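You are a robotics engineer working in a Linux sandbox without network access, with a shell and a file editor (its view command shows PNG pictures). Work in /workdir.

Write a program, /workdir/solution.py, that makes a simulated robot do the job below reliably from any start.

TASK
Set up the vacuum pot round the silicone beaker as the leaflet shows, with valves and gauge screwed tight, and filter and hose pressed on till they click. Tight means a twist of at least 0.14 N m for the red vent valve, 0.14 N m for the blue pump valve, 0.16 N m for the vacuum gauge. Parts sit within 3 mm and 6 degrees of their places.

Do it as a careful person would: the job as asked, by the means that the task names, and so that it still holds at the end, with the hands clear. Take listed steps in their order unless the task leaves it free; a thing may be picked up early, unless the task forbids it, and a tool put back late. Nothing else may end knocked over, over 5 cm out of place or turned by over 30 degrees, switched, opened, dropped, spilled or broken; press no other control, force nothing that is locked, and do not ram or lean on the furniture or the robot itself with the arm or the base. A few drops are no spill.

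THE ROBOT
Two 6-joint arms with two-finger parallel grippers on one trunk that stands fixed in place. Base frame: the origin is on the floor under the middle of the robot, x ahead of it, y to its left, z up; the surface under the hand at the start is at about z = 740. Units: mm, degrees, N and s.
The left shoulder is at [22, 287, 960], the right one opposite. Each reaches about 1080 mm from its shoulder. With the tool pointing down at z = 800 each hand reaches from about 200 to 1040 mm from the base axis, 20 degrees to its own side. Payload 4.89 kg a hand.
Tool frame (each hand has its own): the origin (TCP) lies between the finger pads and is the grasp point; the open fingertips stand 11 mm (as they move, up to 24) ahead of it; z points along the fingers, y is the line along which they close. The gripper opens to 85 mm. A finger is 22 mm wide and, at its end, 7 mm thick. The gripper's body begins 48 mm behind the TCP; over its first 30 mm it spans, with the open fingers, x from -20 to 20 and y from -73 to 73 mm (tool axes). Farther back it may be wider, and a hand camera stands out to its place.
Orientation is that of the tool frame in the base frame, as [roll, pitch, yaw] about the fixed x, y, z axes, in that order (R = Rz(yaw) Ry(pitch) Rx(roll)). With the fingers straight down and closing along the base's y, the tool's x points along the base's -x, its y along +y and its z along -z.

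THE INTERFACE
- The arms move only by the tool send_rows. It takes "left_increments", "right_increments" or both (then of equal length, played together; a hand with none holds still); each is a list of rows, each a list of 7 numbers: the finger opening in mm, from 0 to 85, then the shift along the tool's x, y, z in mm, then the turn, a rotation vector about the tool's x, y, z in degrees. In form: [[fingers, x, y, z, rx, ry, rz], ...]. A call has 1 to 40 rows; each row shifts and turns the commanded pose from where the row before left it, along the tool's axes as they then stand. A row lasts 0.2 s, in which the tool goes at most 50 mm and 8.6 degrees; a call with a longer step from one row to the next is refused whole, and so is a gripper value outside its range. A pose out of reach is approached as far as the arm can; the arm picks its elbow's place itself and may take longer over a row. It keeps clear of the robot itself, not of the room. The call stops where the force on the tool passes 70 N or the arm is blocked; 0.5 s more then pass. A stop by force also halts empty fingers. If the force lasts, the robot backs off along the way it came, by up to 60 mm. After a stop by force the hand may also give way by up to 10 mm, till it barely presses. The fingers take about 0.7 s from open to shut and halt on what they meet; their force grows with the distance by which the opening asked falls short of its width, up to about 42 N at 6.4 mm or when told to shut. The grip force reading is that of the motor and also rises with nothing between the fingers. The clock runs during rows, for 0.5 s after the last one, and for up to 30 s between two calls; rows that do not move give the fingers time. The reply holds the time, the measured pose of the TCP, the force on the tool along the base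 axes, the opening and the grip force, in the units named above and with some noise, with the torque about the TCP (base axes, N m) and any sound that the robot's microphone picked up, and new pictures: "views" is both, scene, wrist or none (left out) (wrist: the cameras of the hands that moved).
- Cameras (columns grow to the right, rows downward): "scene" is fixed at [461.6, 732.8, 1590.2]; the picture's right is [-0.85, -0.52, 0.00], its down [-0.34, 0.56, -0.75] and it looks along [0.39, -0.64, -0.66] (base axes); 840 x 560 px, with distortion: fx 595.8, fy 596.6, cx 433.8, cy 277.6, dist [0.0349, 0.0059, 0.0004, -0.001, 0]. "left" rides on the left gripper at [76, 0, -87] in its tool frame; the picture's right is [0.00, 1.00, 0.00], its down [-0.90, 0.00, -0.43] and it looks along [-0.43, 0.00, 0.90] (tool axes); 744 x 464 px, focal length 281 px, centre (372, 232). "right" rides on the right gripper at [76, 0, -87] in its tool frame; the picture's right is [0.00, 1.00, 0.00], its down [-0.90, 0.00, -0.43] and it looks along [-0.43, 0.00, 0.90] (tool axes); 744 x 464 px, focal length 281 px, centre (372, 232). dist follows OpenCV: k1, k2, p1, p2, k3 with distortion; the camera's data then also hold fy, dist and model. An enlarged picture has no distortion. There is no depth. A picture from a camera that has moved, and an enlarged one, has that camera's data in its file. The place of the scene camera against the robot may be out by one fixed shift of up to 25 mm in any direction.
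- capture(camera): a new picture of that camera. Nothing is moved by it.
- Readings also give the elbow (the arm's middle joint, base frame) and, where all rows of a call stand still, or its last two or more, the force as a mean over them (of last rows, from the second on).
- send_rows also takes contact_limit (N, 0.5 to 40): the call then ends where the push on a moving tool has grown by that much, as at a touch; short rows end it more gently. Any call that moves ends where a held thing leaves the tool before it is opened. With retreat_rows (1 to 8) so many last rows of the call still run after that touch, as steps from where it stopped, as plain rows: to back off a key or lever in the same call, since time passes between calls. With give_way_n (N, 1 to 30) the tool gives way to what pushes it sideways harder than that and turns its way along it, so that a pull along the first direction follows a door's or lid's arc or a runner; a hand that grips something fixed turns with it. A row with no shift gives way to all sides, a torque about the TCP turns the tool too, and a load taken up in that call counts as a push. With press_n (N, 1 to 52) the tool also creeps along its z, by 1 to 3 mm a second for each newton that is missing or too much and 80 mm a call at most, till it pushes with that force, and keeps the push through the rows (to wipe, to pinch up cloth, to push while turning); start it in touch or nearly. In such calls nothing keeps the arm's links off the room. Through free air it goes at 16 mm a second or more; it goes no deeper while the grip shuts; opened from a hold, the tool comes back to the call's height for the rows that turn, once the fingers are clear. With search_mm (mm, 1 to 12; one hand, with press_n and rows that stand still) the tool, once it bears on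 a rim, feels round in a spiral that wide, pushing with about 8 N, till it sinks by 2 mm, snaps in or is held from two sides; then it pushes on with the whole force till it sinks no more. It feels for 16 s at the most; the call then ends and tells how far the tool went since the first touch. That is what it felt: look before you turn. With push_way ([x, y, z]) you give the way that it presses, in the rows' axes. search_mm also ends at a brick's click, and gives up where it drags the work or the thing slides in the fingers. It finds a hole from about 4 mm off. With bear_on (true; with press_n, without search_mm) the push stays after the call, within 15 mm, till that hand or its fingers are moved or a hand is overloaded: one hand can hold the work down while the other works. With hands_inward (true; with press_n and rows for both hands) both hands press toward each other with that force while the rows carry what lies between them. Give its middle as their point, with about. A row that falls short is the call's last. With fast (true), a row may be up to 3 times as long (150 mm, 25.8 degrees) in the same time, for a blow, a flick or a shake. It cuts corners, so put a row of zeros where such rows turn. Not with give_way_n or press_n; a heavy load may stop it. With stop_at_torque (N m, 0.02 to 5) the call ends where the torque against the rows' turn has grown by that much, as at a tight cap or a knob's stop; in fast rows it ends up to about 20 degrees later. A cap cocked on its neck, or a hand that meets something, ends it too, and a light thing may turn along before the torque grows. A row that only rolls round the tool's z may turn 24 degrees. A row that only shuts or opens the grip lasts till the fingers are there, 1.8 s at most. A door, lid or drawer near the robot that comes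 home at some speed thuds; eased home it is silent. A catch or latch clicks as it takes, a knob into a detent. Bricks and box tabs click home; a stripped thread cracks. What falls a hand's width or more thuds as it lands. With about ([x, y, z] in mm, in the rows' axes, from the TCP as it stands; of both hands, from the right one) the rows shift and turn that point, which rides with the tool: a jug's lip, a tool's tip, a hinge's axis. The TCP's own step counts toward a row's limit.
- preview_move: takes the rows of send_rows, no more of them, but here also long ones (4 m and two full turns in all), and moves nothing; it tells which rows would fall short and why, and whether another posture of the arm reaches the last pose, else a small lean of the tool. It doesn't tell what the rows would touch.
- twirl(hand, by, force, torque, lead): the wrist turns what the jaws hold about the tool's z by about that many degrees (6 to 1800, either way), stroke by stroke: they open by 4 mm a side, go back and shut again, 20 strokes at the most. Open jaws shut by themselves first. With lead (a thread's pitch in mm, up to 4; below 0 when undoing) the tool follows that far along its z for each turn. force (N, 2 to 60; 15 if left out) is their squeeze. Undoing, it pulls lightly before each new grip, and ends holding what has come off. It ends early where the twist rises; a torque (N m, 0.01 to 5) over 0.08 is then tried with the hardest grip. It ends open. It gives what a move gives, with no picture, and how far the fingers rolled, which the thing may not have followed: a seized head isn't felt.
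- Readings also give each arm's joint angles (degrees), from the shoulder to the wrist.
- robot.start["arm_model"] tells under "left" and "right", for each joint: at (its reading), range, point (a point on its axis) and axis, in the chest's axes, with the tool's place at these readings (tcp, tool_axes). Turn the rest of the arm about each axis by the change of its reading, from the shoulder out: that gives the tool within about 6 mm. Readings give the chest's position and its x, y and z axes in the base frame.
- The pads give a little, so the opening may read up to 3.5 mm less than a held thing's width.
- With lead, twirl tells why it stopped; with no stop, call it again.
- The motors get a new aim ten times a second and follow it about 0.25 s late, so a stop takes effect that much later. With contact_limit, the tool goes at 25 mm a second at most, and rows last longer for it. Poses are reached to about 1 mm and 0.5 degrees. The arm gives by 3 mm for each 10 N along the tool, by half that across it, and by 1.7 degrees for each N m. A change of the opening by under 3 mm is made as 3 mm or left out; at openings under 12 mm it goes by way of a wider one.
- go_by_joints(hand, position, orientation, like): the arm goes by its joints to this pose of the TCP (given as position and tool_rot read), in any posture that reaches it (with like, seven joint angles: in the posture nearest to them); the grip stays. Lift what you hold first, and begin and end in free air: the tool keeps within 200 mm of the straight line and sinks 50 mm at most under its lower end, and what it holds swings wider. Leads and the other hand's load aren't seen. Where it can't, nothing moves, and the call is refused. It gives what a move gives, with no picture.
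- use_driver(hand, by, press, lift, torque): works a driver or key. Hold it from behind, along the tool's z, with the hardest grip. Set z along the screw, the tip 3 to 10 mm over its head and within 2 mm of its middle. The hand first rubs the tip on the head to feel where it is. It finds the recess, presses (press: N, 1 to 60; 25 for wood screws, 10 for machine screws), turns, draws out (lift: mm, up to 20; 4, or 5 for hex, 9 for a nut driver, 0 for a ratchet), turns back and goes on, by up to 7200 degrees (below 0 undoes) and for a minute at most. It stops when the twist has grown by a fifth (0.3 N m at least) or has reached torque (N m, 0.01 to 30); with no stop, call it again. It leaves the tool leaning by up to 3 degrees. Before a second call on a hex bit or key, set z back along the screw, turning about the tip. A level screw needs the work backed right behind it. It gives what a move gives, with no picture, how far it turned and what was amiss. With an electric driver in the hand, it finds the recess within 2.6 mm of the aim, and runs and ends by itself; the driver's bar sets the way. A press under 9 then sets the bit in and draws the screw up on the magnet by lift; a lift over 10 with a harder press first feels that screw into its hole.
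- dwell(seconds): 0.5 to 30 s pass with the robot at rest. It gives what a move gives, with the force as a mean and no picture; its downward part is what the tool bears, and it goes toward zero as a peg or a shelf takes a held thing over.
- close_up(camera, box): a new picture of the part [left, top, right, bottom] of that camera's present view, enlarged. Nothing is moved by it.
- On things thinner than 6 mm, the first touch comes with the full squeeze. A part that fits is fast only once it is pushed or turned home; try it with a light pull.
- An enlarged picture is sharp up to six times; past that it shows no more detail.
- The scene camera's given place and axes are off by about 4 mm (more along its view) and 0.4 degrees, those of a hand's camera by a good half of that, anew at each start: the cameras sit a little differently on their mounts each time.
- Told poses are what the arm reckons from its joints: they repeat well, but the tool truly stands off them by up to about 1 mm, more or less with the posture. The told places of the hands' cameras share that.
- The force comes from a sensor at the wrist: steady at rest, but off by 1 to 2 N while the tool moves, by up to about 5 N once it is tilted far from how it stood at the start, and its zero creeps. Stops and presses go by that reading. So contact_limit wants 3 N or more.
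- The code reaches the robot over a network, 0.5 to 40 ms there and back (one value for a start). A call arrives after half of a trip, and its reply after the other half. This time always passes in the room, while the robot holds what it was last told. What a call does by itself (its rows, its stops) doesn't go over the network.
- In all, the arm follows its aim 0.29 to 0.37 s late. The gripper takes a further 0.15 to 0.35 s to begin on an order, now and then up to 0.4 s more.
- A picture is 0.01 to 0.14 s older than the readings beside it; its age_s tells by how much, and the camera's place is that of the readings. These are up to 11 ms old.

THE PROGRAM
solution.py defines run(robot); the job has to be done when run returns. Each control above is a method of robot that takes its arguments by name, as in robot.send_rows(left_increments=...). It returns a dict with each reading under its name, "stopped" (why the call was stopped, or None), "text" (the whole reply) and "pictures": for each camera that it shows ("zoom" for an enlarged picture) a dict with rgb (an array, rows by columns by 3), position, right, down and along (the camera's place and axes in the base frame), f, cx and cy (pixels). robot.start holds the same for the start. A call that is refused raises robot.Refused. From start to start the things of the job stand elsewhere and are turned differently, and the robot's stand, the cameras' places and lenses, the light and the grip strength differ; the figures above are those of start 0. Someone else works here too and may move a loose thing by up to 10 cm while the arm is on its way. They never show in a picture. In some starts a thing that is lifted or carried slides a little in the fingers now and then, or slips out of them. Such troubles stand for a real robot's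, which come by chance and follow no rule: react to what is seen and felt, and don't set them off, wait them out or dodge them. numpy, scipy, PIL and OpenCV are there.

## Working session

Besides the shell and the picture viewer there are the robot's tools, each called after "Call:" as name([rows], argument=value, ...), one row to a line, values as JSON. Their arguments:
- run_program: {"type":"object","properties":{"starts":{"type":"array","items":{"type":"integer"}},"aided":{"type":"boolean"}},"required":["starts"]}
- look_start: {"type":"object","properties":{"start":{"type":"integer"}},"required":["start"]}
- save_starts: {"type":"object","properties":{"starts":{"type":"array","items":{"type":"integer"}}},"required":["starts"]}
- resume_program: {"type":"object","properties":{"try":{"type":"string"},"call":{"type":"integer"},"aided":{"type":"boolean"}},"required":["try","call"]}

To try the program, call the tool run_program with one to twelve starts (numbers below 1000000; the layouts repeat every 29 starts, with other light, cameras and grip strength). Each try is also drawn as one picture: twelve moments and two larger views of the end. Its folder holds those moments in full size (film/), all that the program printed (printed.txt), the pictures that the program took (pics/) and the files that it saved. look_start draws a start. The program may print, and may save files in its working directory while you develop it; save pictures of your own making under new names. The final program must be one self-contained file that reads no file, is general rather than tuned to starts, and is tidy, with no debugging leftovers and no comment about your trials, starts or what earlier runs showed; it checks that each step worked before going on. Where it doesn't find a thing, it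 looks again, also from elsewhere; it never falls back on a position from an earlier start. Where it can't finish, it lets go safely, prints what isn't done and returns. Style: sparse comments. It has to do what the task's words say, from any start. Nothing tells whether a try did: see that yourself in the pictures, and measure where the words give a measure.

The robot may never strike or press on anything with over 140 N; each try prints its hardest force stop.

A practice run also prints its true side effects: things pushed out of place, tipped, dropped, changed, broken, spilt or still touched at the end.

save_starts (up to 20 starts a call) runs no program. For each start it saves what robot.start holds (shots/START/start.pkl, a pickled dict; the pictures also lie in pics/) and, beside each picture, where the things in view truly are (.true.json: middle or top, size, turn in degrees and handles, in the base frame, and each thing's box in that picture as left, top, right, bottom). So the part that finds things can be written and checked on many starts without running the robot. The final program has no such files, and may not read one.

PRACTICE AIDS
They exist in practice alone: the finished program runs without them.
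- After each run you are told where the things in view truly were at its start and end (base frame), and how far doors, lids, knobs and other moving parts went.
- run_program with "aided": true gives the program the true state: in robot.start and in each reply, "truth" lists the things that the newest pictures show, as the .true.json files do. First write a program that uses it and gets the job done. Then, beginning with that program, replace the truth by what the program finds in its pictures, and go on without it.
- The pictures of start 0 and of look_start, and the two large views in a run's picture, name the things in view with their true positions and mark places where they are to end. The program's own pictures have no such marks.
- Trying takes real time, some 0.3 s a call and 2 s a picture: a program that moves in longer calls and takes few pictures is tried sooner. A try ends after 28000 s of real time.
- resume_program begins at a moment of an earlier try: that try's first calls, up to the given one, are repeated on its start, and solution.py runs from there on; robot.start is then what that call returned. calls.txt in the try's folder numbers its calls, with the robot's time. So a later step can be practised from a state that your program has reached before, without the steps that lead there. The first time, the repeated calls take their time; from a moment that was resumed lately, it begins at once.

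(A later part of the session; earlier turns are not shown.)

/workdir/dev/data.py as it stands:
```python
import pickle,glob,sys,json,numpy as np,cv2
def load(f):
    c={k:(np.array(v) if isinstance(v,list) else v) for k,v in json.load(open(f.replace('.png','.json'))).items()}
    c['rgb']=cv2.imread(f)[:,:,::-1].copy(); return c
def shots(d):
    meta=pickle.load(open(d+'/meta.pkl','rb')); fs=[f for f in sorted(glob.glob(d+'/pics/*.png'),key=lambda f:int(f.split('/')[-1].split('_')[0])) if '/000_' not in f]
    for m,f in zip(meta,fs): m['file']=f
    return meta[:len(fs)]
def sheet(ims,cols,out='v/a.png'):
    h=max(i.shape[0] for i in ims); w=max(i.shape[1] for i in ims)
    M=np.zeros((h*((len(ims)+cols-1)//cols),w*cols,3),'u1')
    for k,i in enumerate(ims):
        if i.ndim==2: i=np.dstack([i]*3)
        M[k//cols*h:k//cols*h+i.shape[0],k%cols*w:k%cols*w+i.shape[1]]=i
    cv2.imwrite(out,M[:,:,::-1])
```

Call:
run_program(starts=[1044,1045,1046,1047,1048,1049,1050,1051,1052,1053,1054,1055], aided=false)

```text
start 1044: the program ran to its end; ended at 1106 s after 548 calls; force stops 0; side effects: none; picture: runs/059_start1044/film.png
truly, at the start (base frame, mm): vacuum pot middle [787.0, 30.0, 929.0], turned -93.0 degrees; silicone beaker middle [634.0, 115.0, 918.0], turned 71.0 degrees; rubber gasket middle [940.0, 270.0, 887.0], turned -90.0 degrees; acrylic lid middle [713.0, 384.0, 899.0], turned -22.0 degrees; red vent valve middle [940.0, -144.0, 891.0], turned 129.0 degrees; blue pump valve middle [616.0, -77.0, 891.0], turned -62.0 degrees; vacuum gauge middle [893.0, -247.0, 897.0], turned 138.0 degrees; air filter middle [719.0, -234.0, 887.0], turned 106.0 degrees; blue hose coupler middle [766.0, -228.0, 886.0], turned 166.0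 degrees
truly, at the end (base frame, mm): vacuum pot middle [787.0, 30.0, 929.0], turned -93.0 degrees; silicone beaker middle [787.0, 31.0, 926.0], turned 71.0 degrees; rubber gasket middle [787.0, 30.0, 982.0], turned -91.0 degrees; acrylic lid middle [786.0, 30.0, 1005.0], turned -95.0 degrees; red vent valve middle [792.0, 90.0, 1029.0], turned -172.0 degrees; blue pump valve middle [780.0, -29.0, 1029.0], turned 163.0 degrees; vacuum gauge middle [786.0, 30.0, 1038.0], turned 146.0 degrees; air filter middle [792.0, 90.0, 1059.0], turned -178.0 degrees; blue hose coupler middle [785.0, -27.0, 1059.0], turned -60.0 degrees
red valve: the red valve now lies where it is easier to take
blue valve: the blue valve has moved
blue valve: the blue valve doesn't go on
blue valve: the blue valve has moved

start 1045: the program ran to its end; ended at 908 s after 506 calls; force stops 0; side effects: none; picture: runs/059_start1045/film.png
truly, at the start (base frame, mm): vacuum pot middle [652.0, 29.0, 929.0], turned -94.0 degrees; silicone beaker middle [695.0, -183.0, 918.0], turned 8.0 degrees; rubber gasket middle [880.0, 325.0, 887.0], turned -91.0 degrees; acrylic lid middle [667.0, 313.0, 899.0], turned -97.0 degrees; red vent valve middle [735.0, -248.0, 891.0], turned 177.0 degrees; blue pump valve middle [598.0, -200.0, 891.0], turned 153.0 degrees; vacuum gauge middle [929.0, -165.0, 897.0], turned -57.0 degrees; air filter middle [872.0, -280.0, 887.0], turned -145.0 degrees; blue hose coupler middle [858.0, -42.0, 896.0], turned -10.0 degrees
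truly, at the end (base frame, mm): vacuum pot middle [652.0, 29.0, 929.0], turned -94.0 degrees; silicone beaker middle [652.0, 29.0, 926.0], turned 8.0 degrees; rubber gasket middle [654.0, 28.0, 982.0], turned -90.0 degrees; acrylic lid middle [652.0, 28.0, 1005.0], turned -94.0 degrees; red vent valve middle [656.0, 88.0, 1029.0], turned -90.0 degrees; blue pump valve middle [649.0, -32.0, 1029.0], turned 162.0 degrees; vacuum gauge middle [652.0, 28.0, 1038.0], turned -63.0 degrees; air filter middle [656.0, 88.0, 1059.0], turned 166.0 degrees; blue hose coupler middle [652.0, -28.0, 1059.0], turned -48.0 degrees; blue vacuum hose middle [866.0, 37.0, 960.0]
red valve: the right arm stopped: stopped in row 8 (right hand): the held thing left the tool; the commanded pose is now the measured one
blue valve: the right arm stopped: stopped in row 29 (right hand): the held thing left the tool; the commanded pose is now the measured one

start 1046: the program ran to its end; ended at 902 s after 469 calls; force stops 0; side effects: none; picture: runs/059_start1046/film.png
truly, at the start (base frame, mm): vacuum pot middle [792.0, 34.0, 929.0], turned -90.0 degrees; silicone beaker middle [638.0, -177.0, 918.0], turned -96.0 degrees; rubber gasket middle [940.0, 270.0, 887.0], turned -90.0 degrees; acrylic lid middle [707.0, 338.0, 899.0], turned -145.0 degrees; red vent valve middle [712.0, -257.0, 891.0], turned -87.0 degrees; blue pump valve middle [978.0, -198.0, 891.0], turned 176.0 degrees; vacuum gauge middle [654.0, 24.0, 897.0], turned -105.0 degrees; air filter middle [633.0, -60.0, 887.0], turned -108.0 degrees; blue hose coupler middle [814.0, -261.0, 887.0], turned -135.0 degrees
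truly, at the end (base frame, mm): vacuum pot middle [792.0, 34.0, 929.0], turned -90.0 degrees; silicone beaker middle [793.0, 35.0, 926.0], turned -96.0 degrees; rubber gasket middle [792.0, 35.0, 982.0], turned -88.0 degrees; acrylic lid middle [791.0, 37.0, 1005.0], turned -90.0 degrees; red vent valve middle [791.0, 97.0, 1029.0], turned -105.0 degrees; blue pump valve middle [791.0, -23.0, 1029.0], turned -169.0 degrees; vacuum gauge middle [791.0, 37.0, 1038.0], turned -94.0 degrees; air filter middle [791.0, 97.0, 1059.0], turned 166.0 degrees; blue hose coupler middle [796.0, -23.0, 1059.0], turned -91.0 degrees
blue valve: the blue valve now lies where it is easier to take
coupler: the coupler has moved

start 1047: the program ran to its end; ended at 1006 s after 523 calls; force stops 0; side effects: none; picture: runs/059_start1047/film.png
truly, at the start (base frame, mm): vacuum pot middle [735.0, 8.0, 929.0], turned -166.0 degrees; silicone beaker middle [652.0, -176.0, 918.0], turned -173.0 degrees; rubber gasket middle [935.0, 290.0, 887.0], turned -87.0 degrees; acrylic lid middle [704.0, 305.0, 899.0], turned 1.0 degrees; red vent valve middle [648.0, -256.0, 891.0], turned 167.0 degrees; blue pump valve middle [1023.0, -74.0, 891.0], turned 129.0 degrees; vacuum gauge middle [751.0, -223.0, 897.0], turned 124.0 degrees; air filter middle [892.0, -251.0, 887.0], turned 157.0 degrees; blue hose coupler middle [922.0, -196.0, 887.0], turned 114.0 degrees; gauge block middle [855.0, -170.0, 885.0], turned -90.0 degrees
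truly, at the end (base frame, mm): vacuum pot middle [735.0, 8.0, 929.0], turned -166.0 degrees; silicone beaker middle [735.0, 8.0, 926.0], turned -174.0 degrees; rubber gasket middle [735.0, 8.0, 982.0], turned -88.0 degrees; acrylic lid middle [735.0, 8.0, 1005.0], turned 13.0 degrees; red vent valve middle [677.0, -6.0, 1029.0], turned -174.0 degrees; blue pump valve middle [794.0, 22.0, 1029.0], turned -150.0 degrees; vacuum gauge middle [735.0, 8.0, 1038.0], turned 93.0 degrees; air filter middle [677.0, -6.0, 1059.0], turned -89.0 degrees; blue hose coupler middle [799.0, 22.0, 1059.0], turned -89.0 degrees; gauge block middle [855.0, -170.0, 885.0], turned -90.0 degrees
blue valve: the blue valve now lies where it is easier to take
gauge: the gauge is gone from its place
gauge: the gauge now lies where it is easier to take

start 1048: the program ran to its end; ended at 1737 s after 952 calls; force stops 0; side effects: none; picture: runs/059_start1048/film.png
truly, at the start (base frame, mm): vacuum pot middle [743.0, 59.0, 929.0], turned -94.0 degrees; silicone beaker middle [584.0, -144.0, 918.0], turned -142.0 degrees; rubber gasket middle [890.0, 320.0, 887.0], turned -90.0 degrees; acrylic lid middle [668.0, 437.0, 899.0], turned 98.0 degrees; red vent valve middle [756.0, -207.0, 891.0], turned 160.0 degrees; blue pump valve middle [604.0, -1.0, 891.0], turned -78.0 degrees; vacuum gauge middle [922.0, -97.0, 897.0], turned 26.0 degrees; air filter middle [673.0, -194.0, 887.0], turned -94.0 degrees; blue hose coupler middle [672.0, -124.0, 887.0], turned 166.0 degrees; gauge block middle [805.0, -120.0, 885.0], turned -90.0 degrees; blue vacuum hose middle [836.0, -25.0, 901.0]
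truly, at the end (base frame, mm): vacuum pot middle [751.0, 55.0, 929.0], turned -85.0 degrees; silicone beaker middle [750.0, 56.0, 926.0], turned -133.0 degrees; rubber gasket middle [750.0, 54.0, 982.0], turned -79.0 degrees; acrylic lid middle [749.0, 54.0, 1005.0], turned -86.0 degrees; red vent valve middle [745.0, 114.0, 1029.0], turned -102.0 degrees; blue pump valve middle [754.0, -6.0, 1029.0], turned 51.0 degrees; vacuum gauge middle [749.0, 54.0, 1038.0], turned 57.0 degrees; air filter middle [745.0, 114.0, 1059.0], turned 173.0 degrees; blue hose coupler middle [794.0, -268.0, 778.0], turned -9.0 degrees; gauge block middle [805.0, -120.0, 885.0], turned -90.0 degrees
blue valve: the blue valve now lies where it is easier to take
coupler: the coupler has come off
coupler: the coupler is gone from its place
coupler: the coupler has moved
coupler: no way to take the coupler
coupler: the coupler has moved
coupler: no way to take the coupler
coupler: the coupler is gone from its place
coupler: the coupler is gone from its place
coupler: the coupler is gone from its place
coupler: the coupler is gone from its place
coupler: the coupler has moved
coupler: no way to take the coupler
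coupler: the coupler is gone from its place
coupler: the coupler is gone from its place
Stopped, as the coupler is gone from its place. Not done: coupler.

start 1049: the program ran to its end; ended at 1295 s after 689 calls; force stops 0; side effects: none; picture: runs/059_start1049/film.png
truly, at the start (base frame, mm): vacuum pot middle [655.0, 30.0, 929.0], turned -89.0 degrees; silicone beaker middle [809.0, -69.0, 918.0], turned 138.0 degrees; rubber gasket middle [859.0, 377.0, 887.0], turned 102.0 degrees; acrylic lid middle [624.0, 370.0, 899.0], turned 178.0 degrees; red vent valve middle [740.0, 212.0, 891.0], turned 131.0 degrees; blue pump valve middle [609.0, -211.0, 891.0], turned -152.0 degrees; vacuum gauge middle [941.0, -84.0, 897.0], turned 35.0 degrees; air filter middle [939.0, -186.0, 887.0], turned 69.0 degrees; blue hose coupler middle [827.0, 46.0, 887.0], turned 8.0 degrees
truly, at the end (base frame, mm): vacuum pot middle [655.0, 30.0, 929.0], turned -89.0 degrees; silicone beaker middle [654.0, 30.0, 926.0], turned 139.0 degrees; rubber gasket middle [653.0, 30.0, 982.0], turned 103.0 degrees; acrylic lid middle [654.0, 29.0, 1005.0], turned 91.0 degrees; red vent valve middle [655.0, -31.0, 1029.0], turned 110.0 degrees; blue pump valve middle [653.0, 89.0, 1029.0], turned -172.0 degrees; vacuum gauge middle [654.0, 29.0, 1038.0], turned 76.0 degrees; air filter middle [655.0, -31.0, 1059.0], turned -42.0 degrees; blue hose coupler middle [658.0, 89.0, 1059.0], turned -92.0 degrees
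gasket: the gasket has moved
coupler: the coupler has come off
coupler: something is in the fingers' way
coupler: the coupler has moved
coupler: the coupler has come off
coupler: the coupler has moved
coupler: the coupler has moved
coupler: something is in the fingers' way

start 1050: the program ran to its end; ended at 903 s after 465 calls; force stops 0; side effects: none; picture: runs/059_start1050/film.png
truly, at the start (base frame, mm): vacuum pot middle [663.0, 104.0, 929.0], turned 179.0 degrees; silicone beaker middle [635.0, -45.0, 918.0], turned 35.0 degrees; rubber gasket middle [870.0, 352.0, 887.0], turned -88.0 degrees; acrylic lid middle [633.0, 328.0, 899.0], turned -26.0 degrees; red vent valve middle [604.0, -195.0, 891.0], turned -148.0 degrees; blue pump valve middle [538.0, -108.0, 891.0], turned -34.0 degrees; vacuum gauge middle [625.0, -127.0, 897.0], turned 6.0 degrees; air filter middle [766.0, -40.0, 887.0], turned 170.0 degrees; blue hose coupler middle [922.0, -41.0, 887.0], turned -12.0 degrees; gauge block middle [805.0, -120.0, 885.0], turned -90.0 degrees
truly, at the end (base frame, mm): vacuum pot middle [663.0, 104.0, 929.0], turned 179.0 degrees; silicone beaker middle [663.0, 103.0, 926.0], turned 35.0 degrees; rubber gasket middle [661.0, 104.0, 982.0], turned -87.0 degrees; acrylic lid middle [661.0, 104.0, 1005.0], turned -1.0 degrees; red vent valve middle [601.0, 105.0, 1029.0], turned -98.0 degrees; blue pump valve middle [721.0, 103.0, 1029.0], turned 61.0 degrees; vacuum gauge middle [661.0, 104.0, 1038.0], turned 17.0 degrees; air filter middle [601.0, 105.0, 1059.0], turned -112.0 degrees; blue hose coupler middle [724.0, 107.0, 1059.0], turned -37.0 degrees; gauge block middle [805.0, -120.0, 885.0], turned -90.0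 degrees; blue vacuum hose middle [897.0, 152.0, 942.0]

start 1051: the program ran to its end; ended at 914 s after 485 calls; force stops 0; side effects: none; picture: runs/059_start1051/film.png
truly, at the start (base frame, mm): vacuum pot middle [651.0, 28.0, 929.0], turned 20.0 degrees; silicone beaker middle [713.0, -190.0, 918.0], turned -90.0 degrees; rubber gasket middle [890.0, 270.0, 887.0], turned -90.0 degrees; acrylic lid middle [665.0, 296.0, 899.0], turned -106.0 degrees; red vent valve middle [567.0, -266.0, 891.0], turned 140.0 degrees; blue pump valve middle [627.0, -174.0, 891.0], turned 82.0 degrees; vacuum gauge middle [965.0, -186.0, 897.0], turned 165.0 degrees; air filter middle [833.0, 29.0, 887.0], turned -142.0 degrees; blue hose coupler middle [842.0, -254.0, 887.0], turned -145.0 degrees; gauge block middle [805.0, -170.0, 885.0], turned -90.0 degrees
truly, at the end (base frame, mm): vacuum pot middle [651.0, 28.0, 929.0], turned 20.0 degrees; silicone beaker middle [651.0, 29.0, 926.0], turned -90.0 degrees; rubber gasket middle [650.0, 28.0, 982.0], turned -90.0 degrees; acrylic lid middle [651.0, 28.0, 1005.0], turned 20.0 degrees; red vent valve middle [595.0, 7.0, 1029.0], turned 169.0 degrees; blue pump valve middle [707.0, 49.0, 1029.0], turned -174.0 degrees; vacuum gauge middle [651.0, 28.0, 1038.0], turned -155.0 degrees; air filter middle [595.0, 7.0, 1059.0], turned -43.0 degrees; blue hose coupler middle [713.0, 50.0, 1059.0], turned -84.0 degrees; gauge block middle [805.0, -170.0, 885.0], turned -90.0 degrees
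coupler: the coupler has left the fingers

start 1052: the program ran to its end; ended at 1176 s after 657 calls; force stops 0; side effects: none; picture: runs/059_start1052/film.png
truly, at the start (base frame, mm): vacuum pot middle [812.0, 23.0, 929.0], turned -89.0 degrees; silicone beaker middle [611.0, -84.0, 918.0], turned -145.0 degrees; rubber gasket middle [927.0, 279.0, 887.0], turned -89.0 degrees; acrylic lid middle [707.0, 328.0, 899.0], turned -101.0 degrees; red vent valve middle [666.0, 157.0, 891.0], turned -99.0 degrees; blue pump valve middle [977.0, -171.0, 891.0], turned -138.0 degrees; vacuum gauge middle [670.0, 11.0, 897.0], turned 84.0 degrees; air filter middle [764.0, -223.0, 887.0], turned -88.0 degrees; blue hose coupler middle [780.0, -148.0, 887.0], turned -152.0 degrees
truly, at the end (base frame, mm): vacuum pot middle [812.0, 23.0, 929.0], turned -90.0 degrees; silicone beaker middle [811.0, 23.0, 926.0], turned -146.0 degrees; rubber gasket middle [812.0, 22.0, 982.0], turned -88.0 degrees; acrylic lid middle [812.0, 24.0, 1005.0], turned -90.0 degrees; red vent valve middle [812.0, 84.0, 1029.0], turned -178.0 degrees; blue pump valve middle [811.0, -36.0, 1029.0], turned -146.0 degrees; vacuum gauge middle [812.0, 24.0, 1038.0], turned 95.0 degrees; air filter middle [812.0, 84.0, 1059.0], turned 166.0 degrees; blue hose coupler middle [816.0, -39.0, 1059.0], turned -121.0 degrees
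blue valve: the blue valve now lies where it is easier to take

start 1053: the program ran to its end; ended at 987 s after 498 calls; force stops 0; side effects: none; picture: runs/059_start1053/film.png
truly, at the start (base frame, mm): vacuum pot middle [775.0, 30.0, 929.0], turned -90.0 degrees; silicone beaker middle [641.0, -236.0, 918.0], turned 56.0 degrees; rubber gasket middle [935.0, 277.0, 887.0], turned -87.0 degrees; acrylic lid middle [688.0, 327.0, 899.0], turned 116.0 degrees; red vent valve middle [786.0, -186.0, 891.0], turned -151.0 degrees; blue pump valve middle [654.0, -43.0, 891.0], turned -99.0 degrees; vacuum gauge middle [716.0, -134.0, 897.0], turned -67.0 degrees; air filter middle [775.0, -117.0, 887.0], turned 101.0 degrees; blue hose coupler middle [753.0, -252.0, 887.0], turned 61.0 degrees
truly, at the end (base frame, mm): vacuum pot middle [775.0, 30.0, 929.0], turned -90.0 degrees; silicone beaker middle [775.0, 31.0, 926.0], turned 56.0 degrees; rubber gasket middle [776.0, 30.0, 982.0], turned -87.0 degrees; acrylic lid middle [776.0, 30.0, 1005.0], turned -89.0 degrees; red vent valve middle [775.0, 90.0, 1029.0], turned 170.0 degrees; blue pump valve middle [776.0, -30.0, 1029.0], turned -58.0 degrees; vacuum gauge middle [776.0, 30.0, 1038.0], turned -58.0 degrees; air filter middle [775.0, 90.0, 1059.0], turned 90.0 degrees; blue hose coupler middle [781.0, -31.0, 1059.0], turned -97.0 degrees
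blue valve: the blue valve has left the fingers
blue valve: the blue valve now lies where it is easier to take
filter: the filter now lies where it is easier to take

start 1054: the program ran to its end; ended at 979 s after 474 calls; force stops 0; side effects: none; picture: runs/059_start1054/film.png
truly, at the start (base frame, mm): vacuum pot middle [687.0, 171.0, 929.0], turned 71.0 degrees; silicone beaker middle [999.0, -142.0, 918.0], turned 154.0 degrees; rubber gasket middle [930.0, 324.0, 887.0], turned -86.0 degrees; acrylic lid middle [704.0, 437.0, 899.0], turned 85.0 degrees; red vent valve middle [688.0, -221.0, 891.0], turned -48.0 degrees; blue pump valve middle [861.0, 32.0, 892.0], turned -130.0 degrees; vacuum gauge middle [711.0, -55.0, 897.0], turned 149.0 degrees; air filter middle [634.0, -42.0, 887.0], turned -172.0 degrees; blue hose coupler middle [876.0, -204.0, 887.0], turned -46.0 degrees; gauge block middle [855.0, -120.0, 885.0], turned -90.0 degrees
truly, at the end (base frame, mm): vacuum pot middle [687.0, 171.0, 929.0], turned 71.0 degrees; silicone beaker middle [686.0, 171.0, 926.0], turned 124.0 degrees; rubber gasket middle [688.0, 171.0, 982.0], turned -86.0 degrees; acrylic lid middle [688.0, 172.0, 1005.0], turned -111.0 degrees; red vent valve middle [710.0, 228.0, 1029.0], turned -100.0 degrees; blue pump valve middle [667.0, 116.0, 1029.0], turned -165.0 degrees; vacuum gauge middle [688.0, 172.0, 1038.0], turned 159.0 degrees; air filter middle [710.0, 228.0, 1059.0], turned 59.0 degrees; blue hose coupler middle [672.0, 117.0, 1059.0], turned -81.0 degrees; blue vacuum hose middle [919.0, 86.0, 960.0]; gauge block middle [855.0, -120.0, 885.0], turned -90.0 degrees
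blue valve: the blue valve now lies where it is easier to take

start 1055: the program ran to its end; ended at 3102 s after 1778 calls; force stops 0; side effects: none; picture: runs/059_start1055/film.png
truly, at the start (base frame, mm): vacuum pot middle [670.0, 39.0, 929.0], turned 95.0 degrees; silicone beaker middle [666.0, -156.0, 918.0], turned 73.0 degrees; rubber gasket middle [890.0, 270.0, 887.0], turned -90.0 degrees; acrylic lid middle [642.0, 311.0, 899.0], turned 130.0 degrees; red vent valve middle [815.0, -259.0, 891.0], turned -173.0 degrees; blue pump valve middle [586.0, -250.0, 891.0], turned -177.0 degrees; vacuum gauge middle [933.0, -110.0, 897.0], turned -99.0 degrees; air filter middle [909.0, 11.0, 887.0], turned 92.0 degrees; blue hose coupler middle [890.0, -243.0, 887.0], turned 130.0 degrees
truly, at the end (base frame, mm): vacuum pot middle [670.0, 39.0, 929.0], turned 95.0 degrees; silicone beaker middle [670.0, 40.0, 926.0], turned 72.0 degrees; rubber gasket middle [671.0, 40.0, 982.0], turned -85.0 degrees; acrylic lid middle [673.0, 40.0, 1005.0], turned -86.0 degrees; red vent valve middle [669.0, 100.0, 1029.0], turned -163.0 degrees; blue pump valve middle [677.0, -20.0, 1029.0], turned -157.0 degrees; vacuum gauge middle [895.0, -116.0, 901.0], turned -74.0 degrees; air filter middle [909.0, 11.0, 887.0], turned 92.0 degrees; blue hose coupler middle [890.0, -243.0, 887.0], turned 130.0 degrees
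red valve: the red valve now lies where it is easier to take
gauge: the right arm stopped: stopped in row 1 (right hand): the held thing left the tool; the commanded pose is now the measured one
gauge: the gauge is gone from its place
gauge: the gauge is gone from its place
gauge: the gauge is gone from its place
gauge: the gauge is gone from its place
gauge: the gauge is gone from its place
gauge: the gauge is gone from its place
gauge: the gauge is gone from its place
gauge: the gauge is gone from its place
gauge: the gauge is gone from its place
gauge: the gauge is gone from its place
gauge: the gauge is gone from its place
gauge: the gauge is gone from its place
Stopped, as the gauge is gone from its place. Not done: gauge, filter, coupler.
```

```bash
cd /workdir; ls runs/059_start1055/pics | wc -l; ls runs/059_start1055/pics | sed -n 1,400p | tr '\n' ' ' | cut -c1-3000; echo; sed -n '/^def places_of/,/^def /p' solution.py | head -5; sed -n 1878,1945p solution.py; cat dev/pics.py
```

```text
1292
000_left.json 000_left.png 000_right.json 000_right.png 000_scene.json 000_scene.png 006_zoom.json 006_zoom.png 007_zoom.json 007_zoom.png 008_zoom.json 008_zoom.png 009_zoom.json 009_zoom.png 010_zoom.json 010_zoom.png 011_zoom.json 011_zoom.png 013_zoom.json 013_zoom.png 014_zoom.json 014_zoom.png 015_zoom.json 015_zoom.png 016_zoom.json 016_zoom.png 020_zoom.json 020_zoom.png 021_zoom.json 021_zoom.png 022_zoom.json 022_zoom.png 023_zoom.json 023_zoom.png 024_zoom.json 024_zoom.png 025_zoom.json 025_zoom.png 026_zoom.json 026_zoom.png 027_zoom.json 027_zoom.png 028_zoom.json 028_zoom.png 030_zoom.json 030_zoom.png 031_zoom.json 031_zoom.png 032_zoom.json 032_zoom.png 033_zoom.json 033_zoom.png 034_zoom.json 034_zoom.png 035_zoom.json 035_zoom.png 036_zoom.json 036_zoom.png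 037_zoom.json 037_zoom.png 038_zoom.json 038_zoom.png 045_zoom.json 045_zoom.png 046_zoom.json 046_zoom.png 047_zoom.json 047_zoom.png 048_zoom.json 048_zoom.png 049_zoom.json 049_zoom.png 050_zoom.json 050_zoom.png 051_zoom.json 051_zoom.png 052_zoom.json 052_zoom.png 053_zoom.json 053_zoom.png 054_zoom.json 054_zoom.png 055_zoom.json 055_zoom.png 059_zoom.json 059_zoom.png 060_zoom.json 060_zoom.png 061_zoom.json 061_zoom.png 062_zoom.json 062_zoom.png 066_zoom.json 066_zoom.png 070_zoom.json 070_zoom.png 075_zoom.json 075_zoom.png 080_zoom.json 080_zoom.png 087_zoom.json 087_zoom.png 091_zoom.json 091_zoom.png 098_zoom.json 098_zoom.png 1000_zoom.json 1000_zoom.png 1005_zoom.json 1005_zoom.png 1011_zoom.json 1011_zoom.png 1016_zoom.json 1016_zoom.png 1017_zoom.json 1017_zoom.png 1022_zoom.json 1022_zoom.png 1023_zoom.json 1023_zoom.png 1028_zoom.json 1028_zoom.png 1029_zoom.json 1029_zoom.png 102_zoom.json 102_zoom.png 1034_zoom.json 1034_zoom.png 1035_zoom.json 1035_zoom.png 1036_zoom.json 1036_zoom.png 1041_zoom.json 1041_zoom.png 1042_zoom.json 1042_zoom.png 1043_zoom.json 1043_zoom.png 1044_zoom.json 1044_zoom.png 1050_zoom.json 1050_zoom.png 1051_zoom.json 1051_zoom.png 1052_zoom.json 1052_zoom.png 1053_zoom.json 1053_zoom.png 1058_zoom.json 1058_zoom.png 1059_zoom.json 1059_zoom.png 1060_zoom.json 1060_zoom.png 1061_zoom.json 1061_zoom.png 1062_zoom.json 1062_zoom.png 1063_zoom.json 1063_zoom.png 1068_zoom.json 1068_zoom.png 1073_zoom.json 1073_zoom.png 1074_zoom.json 1074_zoom.png 1079_zoom.json 1079_zoom.png 107_zoom.json 107_zoom.png 1084_zoom.json 1084_zoom.png 1085_zoom.json 1085_zoom.png 1086_zoom.json 1086_zoom.png 1087_zoom.json 1087_zoom.png 1092_zoom.json 1092_zoom.png 1095_zoom.json 1095_zoom.png 1096_zoom.json 1096_zoom.png 1097_zoom.json 1097_zoom.png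 1100_zoom.json 1100_zoom.png 1105_zoom.json 1105_zoom.png 1110_zoom.json 1110_zoom.png 1114_zoom.json 1114_zoom.png 1115_zoom.json 1115_zoom.png 1120_zoom.json 1120_zoom.png 1121_zoom.json 1121_zoom.png 1124_zoom.json 1124_zoom.png 1125_zoom.json 1125_zoom.png 112_zoom.json 112_zoom.png 1130_zoom.json 1130_zoom.png 1135_zoom.json 1135_zoom.png 1140_zoom.json 1140_zoom.png 1145_zoom.json 1145_zoom.png 1146_

            return scene.note_clutter([view], 300)

    def seek(self, name):
        """Looks for a lost part from above, first where it was last."""
        scene = self.scene
        place = scene.last_places.get(name, scene.poses["pot"][:2, 3])
        for reach in (170, 450) if name in scene.last_places and name not in LYING else ():
            fit = self.seek_tumbled(name, place, reach)
            if fit.score > max(SURE, scene.scores.get(name, 0)):
                scene.note(name, fit)
            if fit.score > (SURE + CLEAR) / 2:
                return
        if name == "coupler" and name in scene.last_places and self.seek_hanging():
            return
        for camera, view in self.views_near(place):
            scene.find(camera, view, [name])
            if scene.sure_of(name):
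                return
        if name not in scene.poses:
            raise Lost(f"the {name} wasn't found")

    def seek_tumbled(self, name, place, reach):
        """Looks from three sides for a part that may have come to rest at any tilt."""
        scene = self.scene
        fits = scene.resting_places([view for _, view in islice(self.views_near(place), 3)], name, place, reach)
        if not fits or fits[0].score < LIKELY:
            return best([])
        around = points_round(name, fits[0].pose, 25)
        views = [camera.look(around) for camera, _ in islice(self.views_near(fits[0].pose[:2, 3]), 3)]
        return best(scene.fit_fallen(views, name, [fit.pose for fit in fits[:4]]))

    def seek_hanging(self):
        """Looks for the coupler where its hose may hold it off the table; tells whether it is there."""
        scene = self.scene
        collar = scene.hanging_collar([view for _, view in islice(self.views_near(scene.poses["pot"][:2, 3]), 3)])
        if collar is None:
            return False
        around = points_round("coupler", upright(collar), 30)
        views = [camera.look(around) for camera, _ in islice(self.views_near(collar[:2]), 2)]
        fit = fit_coupler(views, collar, range(5, 180, 28), scene.things(["coupler"])) if views else best([])
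        if fit.score > SURE:
            scene.note("coupler", fit)
        return fit.score > SURE

    def locate(self, arm, name):
        """Looks closely at a loose part before it is taken."""
        scene, camera = self.scene, self.cameras[arm]
        expected, others = scene.poses[name], scene.things([name])
        view = camera.look(points_round(name, expected, 12))
        rise, aloft = 2.0 if radius_of(name) > 25 or name in scene.last_places else 0.5, expected[2, 3] > scene.table + 50
        fit = fit_resting([view], name, fit_resting([view], name, expected, others, rise=rise).pose, others, shift=2, rise=rise)
        fit = fit_propped(view, fit, others) if name == "coupler" else fit
        if fit.score < (CLEAR if name in LYING and not aloft else SURE):
            fit = best([fit, scene.search(camera, camera.look(), name, scene.table, others)])
        if fit.score < LIKELY:
            scene.forget(name)
            raise Trouble(f"the {name} is gone from its place")
        if name == "coupler":
            fit.pose = clearest_barb(camera.look(points_round(name, fit.pose, 22)), barb_ways(fit.pose, aloft), expected)
        if radius_of(name) > 25 and fit.score > SURE and name not in scene.last_places:
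            scene.raise_table(np.clip(0.7 * (fit.pose[2, 3] - scene.table), -3, 3))
        scene.note(name, fit)
        if distance_between(name, expected, fit.pose) > 9 + 2 * self.moves[name]:
            self.moves[name] += 1
            raise Moved(f"the {name} has moved")
        return fit.pose

    def look_at_coupler(self):
from lib import *
ims=[]; d=None
for a in sys.argv[2:]:
    if ':' in a: d,a=a.split(':')
    im=load(pic_of(d,int(a)))['rgb']; cv2.putText(im,f'{d}:{a}',(5,20),0,.7,(255,255,0),2); ims.append(im)
c=int(sys.argv[1]); k=min(1,1500/744/c); sheet([cv2.resize(i,None,fx=k,fy=k,interpolation=cv2.INTER_AREA) for i in ims],c)
```

View /workdir/runs/059_start1055/film.png

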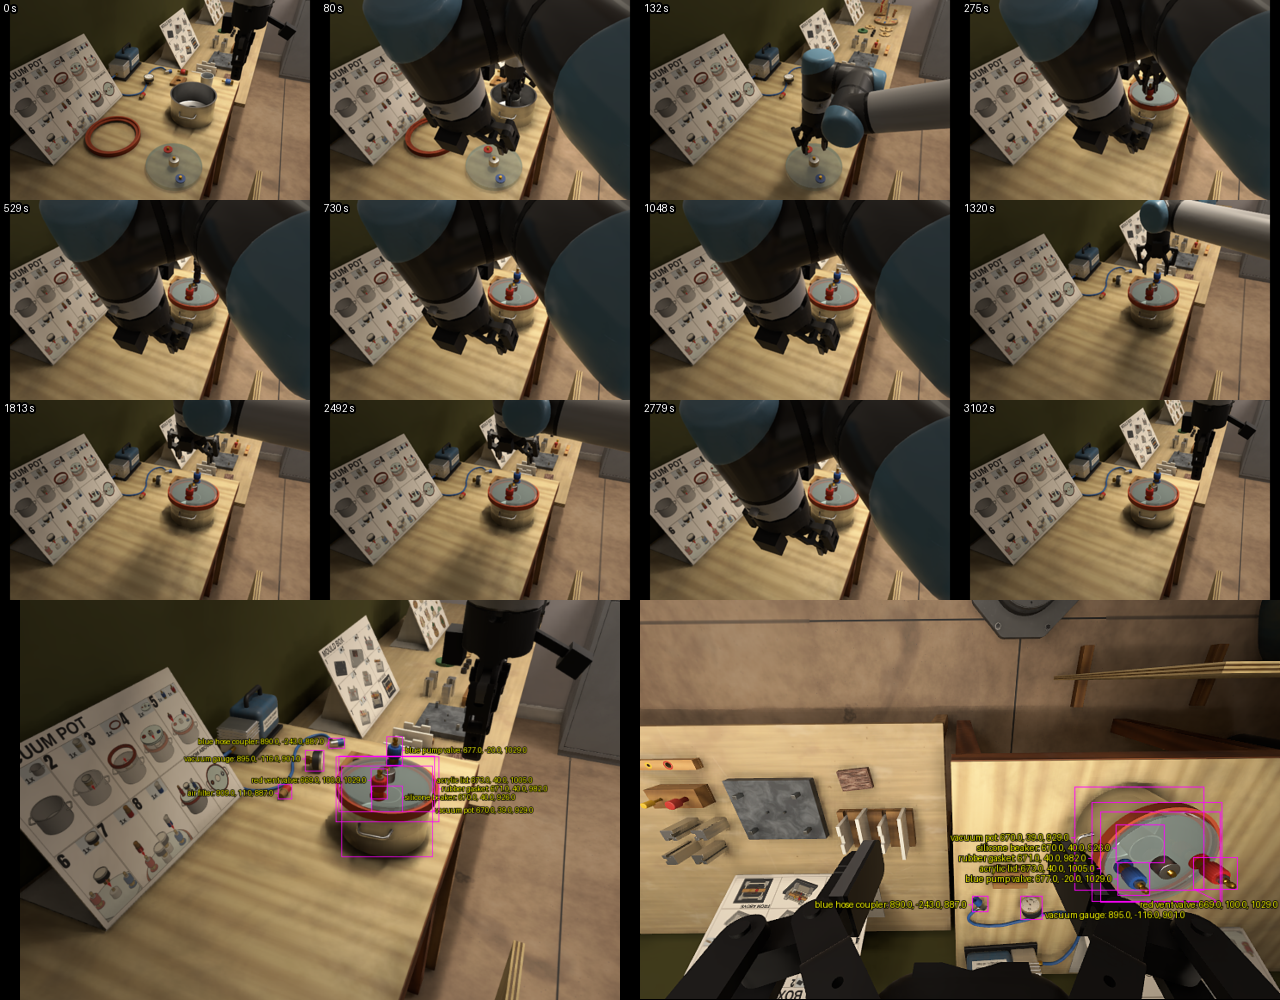

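View /workdir/runs/059_start1048/film.png

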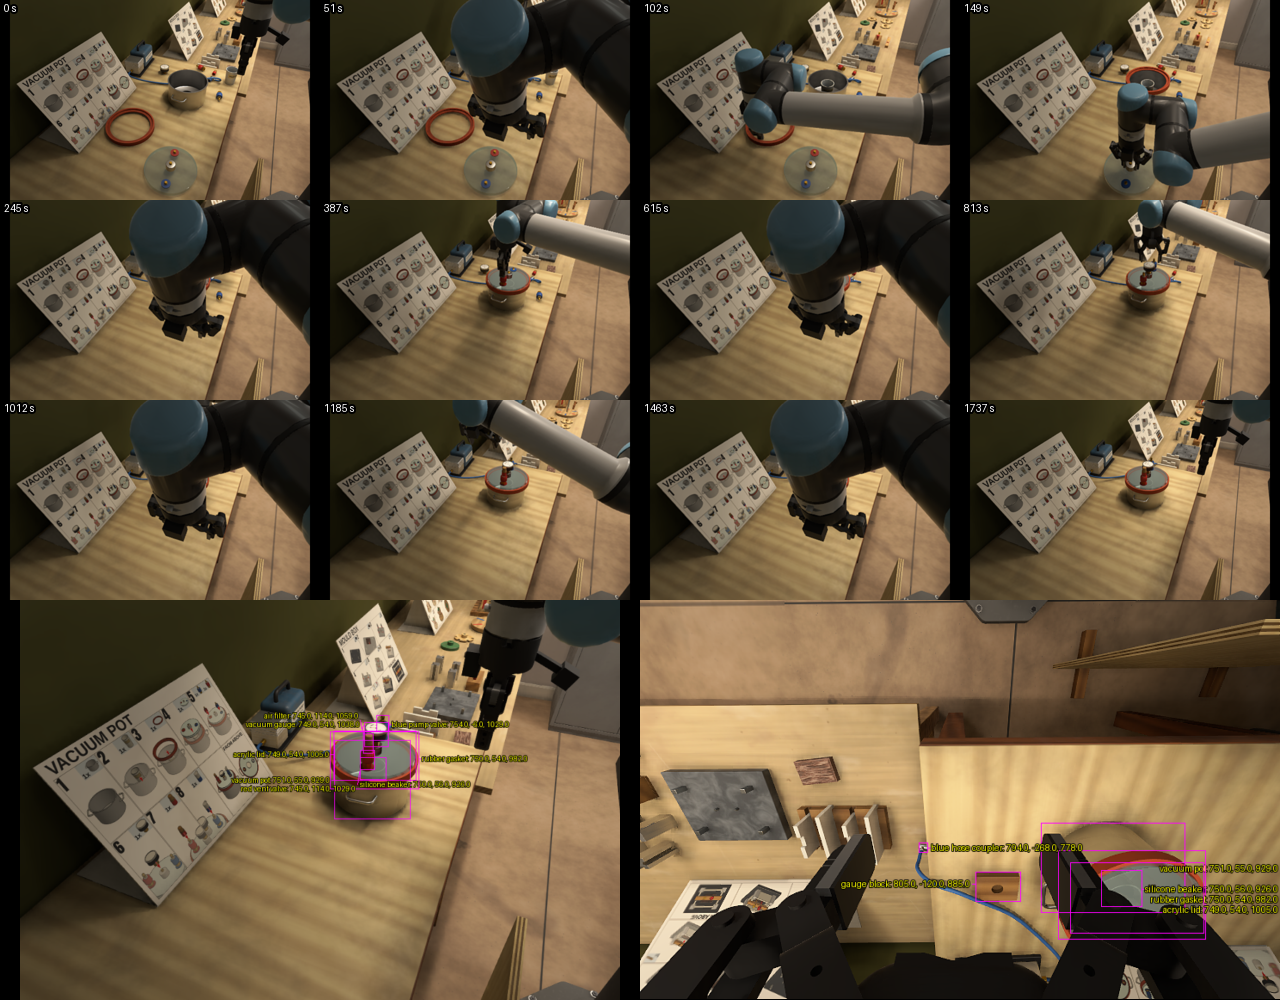

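```bash
cd /workdir && sed -n 254,259p solution.py; grep -n '"gauge"' solution.py | cut -c1-220; sed -n 897,980p solution.py; sed -n 1039,1073p solution.py; sed -n 1160,1167p solution.py; sed -n 1179,1221p solution.py; sed -n 1236,1251p solution.py; cat dev/lib.py | head -50
```

```text
}
PUSH_FITS = ("filter", "coupler")
LYING = ("red valve", "blue valve", "filter", "coupler")
# The angles of its axis from the vertical at which a part can come to rest when it doesn't stand.
TILTS = {"beaker": [86.4], "gauge": [54.7, 90, 178], **dict.fromkeys(LYING, [90])}
SPHERES = {name: np.vstack([solid.spheres() for solid in solids]) for name, solids in SHAPES.items()}
239:    "gauge": [post(0, 11, 9.9, "brass"), post(18.8, 34, 23.2), post(34, 39, 23.5, bore=21.1)],
251:    "gauge": ("lid", 35 * Z),
258:TILTS = {"beaker": [86.4], "gauge": [54.7, 90, 178], **dict.fromkeys(LYING, [90])}
1342:    "red valve": VALVE_STANDING, "blue valve": VALVE_STANDING, "gauge": Hold(29, 21, 46.6, 62),
1345:    "beaker": Hold(64, 12, 54, 72, 49), "red valve": VALVE_LYING, "blue valve": VALVE_LYING, "gauge": Hold(29, 5, 46.6, 62),
1703:TWISTS = {"red valve": 0.22, "blue valve": 0.22, "gauge": 0.24}
2438:        scene, hold = self.scene, STANDING_HOLDS["gauge"]
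2443:            arm, tools = self.planner.stroke("gauge", hold.from_above, hold.opening, [3])
2445:            self.go(arm, backed(shifted(tools[1], scene.poses["gauge"][:3, 3]), SHORT_STANDOFF))
2447:            foot = scene.poses["gauge"][:3, 3]
2518:            if name == "gauge":
def guesses_of(view, name, level, allowed):
    """Groups of poses, one for each place where the part may rest on that level."""
    if name in LYING:
        yield from lying_guesses(view, name, level, allowed)
    yield from standing_guesses(view, name, level, allowed)


def lying_guesses(view, name, level, allowed):
    body = next(solid for solid in SHAPES[name] if solid.paint == MARKS[name])
    height = level + radius_of(name)
    for point in peaks(patch_map(view, body.paint, body.rb, height) * allowed, height, 0.35, 14):
        yield [laid(name, turn(towards * Z) @ turn(90 * Y) @ turn(roll * Z), point - radius_of(name) * Z, (body.a + body.b)[2] / 2)
               for towards in range(0, 360, 15) for roll in ((90, -90) if name == "coupler" else (0,))]


def standing_guesses(view, name, level, allowed):
    widest = max(SHAPES[name], key=lambda solid: solid.rb)
    values = ring_map(view, (widest.rb + (widest.bore or widest.rb)) / 2, level + widest.b[2]) * allowed
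    if name in MARKS:
        values *= cv2.dilate(mean_within(paint_map(view, MARKS[name], level + widest.b[2]), 4), disc(min(widest.rb + 16, 100)))
    if name == "beaker":
        values *= ramp(mean_within(paint_map(view, "pale", level + widest.b[2]), 22), 0.15, 0.5)
    yaws = {"pot": range(0, 180, 4), "lid": range(0, 360, 4), "coupler": range(0, 360, 20)}.get(name, [0])
    for point in peaks(values, level + widest.b[2], 0.25 if name in LYING else 0.4, 4):
        yield [upright(point - widest.b[2] * Z, yaw) for yaw in yaws]


def new_edges(view, things):
    """The picture's edge field as two channels, without the hand's edges and those of the things."""
    mask = view.hand_mask()
    for solids, T in things:
        for u, v in view.project(outline(view, solids, T)[0]):
            cv2.circle(mask, (round(u), round(v)), 1, 1, -1)
    field = edge_field(cv2.GaussianBlur(view.rgb, (0, 0), 0.6), 1 - mask)
    return cv2.GaussianBlur(np.float32(np.dstack([field.real, field.imag])), (0, 0), 1.2)


def shares(view, points):
    """Weights by which edges that crowd together in the picture count once."""
    places = view.project(points) * view.depth(points)[:, None] / view.focal
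    return 1 / np.exp(-((places[:, None] - places) ** 2).sum(2) / 18).sum(1)


def edge_match(view, field, solids, T, shifts):
    """How well the outline follows the edge field, for each shift from T."""
    points, normals, _ = outline(view, solids, T, hand=False)
    if not len(points):
        return np.zeros(len(shifts))
    run = np.cumsum(shares(view, points))
    chosen = np.searchsorted(run, run[-1] * np.arange(0.5, 48) / 48)
    x, y, z = np.float32(view.axes @ shifts.T)[..., None] + np.float32(view.axes @ (points[chosen] - view.eye).T)[:, None]
    u, v = (float(view.focal) * each / z + float(centre) for each, centre in zip((x, y), view.centre))
    return np.tensordot(cv2.remap(field, u, v, cv2.INTER_LINEAR), np.float32(heading(2 * azimuth(normals[chosen, ::-1]))[:, :2]))


def tumbled_guesses(views, name, spots, things):
    """Poses at any tilt with the lowest point as high as one of the spots; those that follow the edges best come first."""
    fields, found = [new_edges(view, things) for view in views], []
    solids, centre = [solid for solid in SHAPES[name] if not solid.a[:2].any()], spots.mean(0)
    step, most = (7, 78) if radius_of(name) > 80 else (12, 100 if name == "beaker" else 181)
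    for tilt in range(0, most, step):
        for towards in np.linspace(0, 360, 1 + int(360 * np.sin(np.radians(tilt)) / step), endpoint=False):
            T = laid(name, turn(tilt * heading(towards + 90)), centre, height_of(name) / 2)
            match = sum(edge_match(view, field, solids, T, spots - centre) for view, field in zip(views, fields))
            for _ in range(4):
                spot = spots[match.argmax()]
                found.append(Fit(shifted(T, spot - centre), match.max()))
                match[np.linalg.norm(spots - spot, axis=1) < 30] = -np.inf
    return [fit.pose for fit in sorted(found, key=lambda fit: -fit.score)]


def fit_resting(views, name, T, others=(), shift=4.0, rise=0.5):
    """Fits a part with the freedom that its way of resting leaves it."""
    if tumbled(name, T):
        return fit_freely(views, name, T, others, shift)
    if stands(T):
        spread, frame = [shift, shift, rise, 0, 0, {"pot": 3, "lid": 3, "coupler": 10}.get(name, 0)], np.eye(3)
    else:
        spread = [shift, shift, rise, 12 * (name == "coupler"), 5 if propped(T) else 1, 8]
        frame = turn(azimuth(T[:3, 2]) * Z)
    fit = fit_solids(views, SHAPES[name], T, spread, frame, others, middle_of(name, T))
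    return Fit(fit.pose, fit.score * true_colours(views[0], fit.pose, others)) if name == "coupler" else fit


def fit_tumbled(views, name, T, others):
    """Fits for a part at any tilt and standing; standing is favoured if it does about as well."""
    if name == "lid":
        T = max(T @ upright(0 * Z, np.arange(0, 360, 4)), key=lambda at: sum(rough_score(view, SHAPES[name], at) for view in views))
    fit = fit_freely(views, name, fit_freely(views, name, T, others).pose, others, shift=2)
    top = apply(fit.pose, height_of(name) * Z)
    level = fit_resting(views, name, upright(top - height_of(name) * Z, azimuth(fit.pose[:3, 0])), others, rise=2)
    return [Fit(at, even_score(views, name, at, others) + 0.01 * stands(at)) for at in (fit.pose, level.pose)]


def even_score(views, name, T, others):
    total, weight = 0.0, 0.0
    for view in views:
        points, normals, paints = outline(view, SHAPES[name], T, others)
        if len(points):
            strengths = edge_strengths(view, points, normals, paints, max(0.3, 0.6 * view.depth(T[:3, 3]) / view.focal))
            total, weight = total + shares(view, points) @ strengths[:, 19:22].max(1), weight + shares(view, points).sum()
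    return total / max(weight, 30)


def rough_score(view, solids, T):
    points, normals, paints = outline(view, solids, T)
    return edge_strengths(view, points, normals, paints, 1.2)[:, 19:22].max(1).mean() if len(points) > 30 else 0


def best_guess(view, name, guesses, others=()):
    def fitted(T):
        fit = fit_resting([view], name, T, others)
        shown = view.sees(spheres_of(name, fit.pose)[:, :3], others if name in LYING else ()).mean()
        return Fit(fit.pose, fit.score * min(1, shown / (0.7 if radius_of(name) > 80 else 1)))

    fit = best(map(fitted, sorted(guesses, key=lambda T: rough_score(view, SHAPES[name], T))[-3:]))
    return fit_propped(view, fit, others) if name == "coupler" else fit


    def levels(self, name):
        """The heights at which the part may rest: the table's and, once it has been moved, the lid's and its seat's."""
        yield self.table
        if name in self.last_places and name in SEATS and SEATS[name][0] in ("pot", *self.built):
            if "lid" in self.built:
                yield self.poses["lid"][2, 3] + SHAPES["lid"][0].b[2]
            yield self.seat(name)[2]

    def search(self, camera, view, name, level, others):
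        """The best fit among the places in the view where the part may rest, each looked at closely."""
        allowed, filled = np.ones(GRID.shape[:2], bool), []
        if level == self.table:
            for solids, T in others:
                filled.append(([replace(solid, bore=solid.bore * (solid.bore > 75 > solid.b[2]), opaque=True) for solid in solids], T))
                if min(radius_of(name), max(solid.rb for solid in solids)) > 80:
                    allowed &= distances_from(T[:3, 3]) > 100
        elif level in self.levels(name):
            allowed &= distances_from(self.poses["pot"][:3, 3]) < radius_of("pot")
        if level == self.table and radius_of(name) < 50:
            seen, wood = top_view(view, level, [])
            allowed &= (mean_within(wood, 50) > 0.3 * mean_within(seen, 50)) & (self.large == 0)
        found = best([])
        for guesses in guesses_of(view, name, level, allowed):
            centre = np.mean([middle_of(name, T) for T in guesses], 0)
            if radius_of(name) > 80 or view.sees(np.array([[*centre[:2], level + 9]]), filled, hand=False)[0]:
                around = np.vstack([points_round(name, T, 8) for T in guesses])
                close = camera.look(around)
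                fit = best_guess(close, name, guesses, others)
                if name in PUSH_FITS and level > self.table and length(fit.pose[:3, 3] - self.seat(name)) < 12:
                    fit.score *= 1 - 0.8 * brass_share(close, self.seat(name) + 8 * Z)  # the nipple would be hidden
                if level == self.table or radius_of(name) > 80 or self.has_room(name, fit.pose):
                    found = best([found, fit])
                if found.score >= CLEAR:
                    break
        return found

    def has_room(self, name, T):
        spheres = self.spheres([name])
        return (np.linalg.norm(spheres[:, :3] - middle_of(name, T), axis=1) - spheres[:, 3]).min() > 1.5

    def find(self, camera, view, names):
        """Searches the view for those of the parts that haven't shown clearly yet."""
        for name in names:
            if self.scores.get(name, 0) < CLEAR:
                fit = best([])
                for level in self.levels(name):
                    if fit.score < CLEAR:
                        fit = best([fit, self.search(camera, view, name, level, self.things([name], 0.4))])
                if fit.score > max(LIKELY, self.scores.get(name, 0)):
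                    self.note(name, fit)

            return near
        if length((far.pose - known)[:2, 3]) > 5:
            self.note("pot", Fit(far.pose @ np.linalg.inv(known) @ self.poses["pot"], far.score))
        return far

    def resting_places(self, views, name, place, reach):
        """Fits for a part that has fallen near the place and may lean on something, the best first."""
        others, (_, *upper) = self.things([name]), self.levels(name)
        heights = np.arange(self.table + 8 if radius_of(name) > 80 else min(upper), max(upper) + 9, 8) if upper else []
        spots = np.vstack([points_of((distances_from(place) < reach) & (self.large == 0), self.table),
                           *(points_of(distances_from(self.poses["pot"][:3, 3]) < 110, height) for height in heights)])
        guesses = tumbled_guesses(views, name, spots[::1 + len(spots) // 32000], others)
        standing = KDTree(np.vstack([spheres_of(each, self.poses[each])[:, :3] for each in ("pot", *self.built)]))
        possible = (T for T in guesses if (standing.query(spheres_of(name, T)[:, :3])[0] < 5).mean() < 0.03)
        return self.fit_fallen(views, name, islice(possible, 16))

import sys,glob,time; sys.path.insert(0,'/workdir/dev')
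from data import *
for f in sorted(glob.glob('/workdir/src/[a-h]_*.py')): exec(compile(open(f).read(),f,'exec'))
np.set_printoptions(precision=2, suppress=True, linewidth=200)
NAMES={'pot':'vacuum pot','beaker':'silicone beaker','gasket':'rubber gasket','lid':'acrylic lid','red valve':'red vent valve','blue valve':'blue pump valve','gauge':'vacuum gauge','filter':'air filter','coupler':'blue hose coupler'}
def tint_of(m):
    im=load(m['file'])['rgb'].astype('f4'); return np.median(chroma(im[20:240,260:500]).reshape(-1,2),0)
def mkview(m,tint,shift=np.eye(4)): return View(load(m['file']),m['T'],m['w'],shift,tint)
def draw(view,pts,k=1,im=None,col=(0,255,0),gain=1.):
    if im is None: im=cv2.resize(np.clip(view.rgb*gain,0,255).astype('u1'),None,fx=k,fy=k,interpolation=cv2.INTER_CUBIC)
    for p in (view.project(pts)+.5)*k-.5: cv2.circle(im,(int(p[0]*16),int(p[1]*16)),14,col,-1,cv2.LINE_AA,4)
    return im
def run_views(d):
    ms=shots(d); err={}; tint={}
    for m in ms:
        if m['label']=='fingers' and m['arm'] not in err: err[m['arm']]=mount_error_of(mkview(m,np.zeros(2)))[0]
        if m['label'][0] in 'LR' and m['arm'] not in tint: tint[m['arm']]=tint_of(m)
    for m in ms: m['view']=mkview(m,tint[m['arm']],err[m['arm']])
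    return ms
def crop(view,P,half,size=400,gain=1.,pts=None):
    c=view.project(P); k=size/(2*half*view.focal/view.depth(P))
    M=np.array([[k,0,size/2-k*c[0]],[0,k,size/2-k*c[1]]])
    im=cv2.warpAffine(np.clip(view.rgb*gain,0,255).astype('u1'),M,(size,size),flags=cv2.INTER_CUBIC)
    if pts is not None:
        for p in view.project(pts)*k+M[:,2]: cv2.circle(im,(int(p[0]*16),int(p[1]*16)),16,(0,255,0),-1,cv2.LINE_AA,4)
    return im
def survey_views(d):
    ms=shots(d); err={}; tint={}; V={}
    for m in ms:
        if m['label']=='fingers': err[m['arm']]=mount_error_of(mkview(m,np.zeros(2)))[0]
        if m['label'] in('L1','R1'): tint[m['arm']]=tint_of(m)
    for m in ms:
        if m['label'][0] in 'LR':
            v=V[m['label']]=mkview(m,tint[m['arm']],err[m['arm']]); c=load(m['file']); k=744/232
            big=cv2.resize(c['rgb'],(int(744*k),int(464*k)),interpolation=cv2.INTER_CUBIC)
            for t in ms:
                if t['label']=='tile'+m['label']:
                    z=load(t['file']); x0,y0=[int(round(b*k)) for b in t['box'][:2]]; big[y0:y0+464,x0:x0+744]=z['rgb']
            v.big=big; v.pic=c; v.args=(m['T'],m['w'],err[m['arm']],tint[m['arm']])
    return V,ms[-1]['truth']
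def fake_zoom(v,P,half):
    k=744/232; u=v.project(P)+.5; h=half*v.focal/v.depth(P); x0,y0=(max(0,int((q-h)*k)) for q in u); x1,y1=(int((q+h)*k) for q in u)
    c=dict(v.pic); c.update(rgb=v.big[y0:y1,x0:x1],f=c['f']*k,cx=c['cx']*k-x0,cy=c['cy']*k-y0); return View(c,*v.args)

def mount_error_of(view):
    fit = best(fit_edges([view], pad_edges, shifted(view.tool, start), view.eye + start, [5, 5, 5, 0.3, 0.3, 0.3]) for start in 2.5 * np.array(list(product((-1, 1), repeat=3))))
    return np.linalg.inv(fit.pose) @ view.tool, fit.score
class FakeCam:
    def __init__(s,v): s.v=v; s.n=0
    def look(s,points=None):
```

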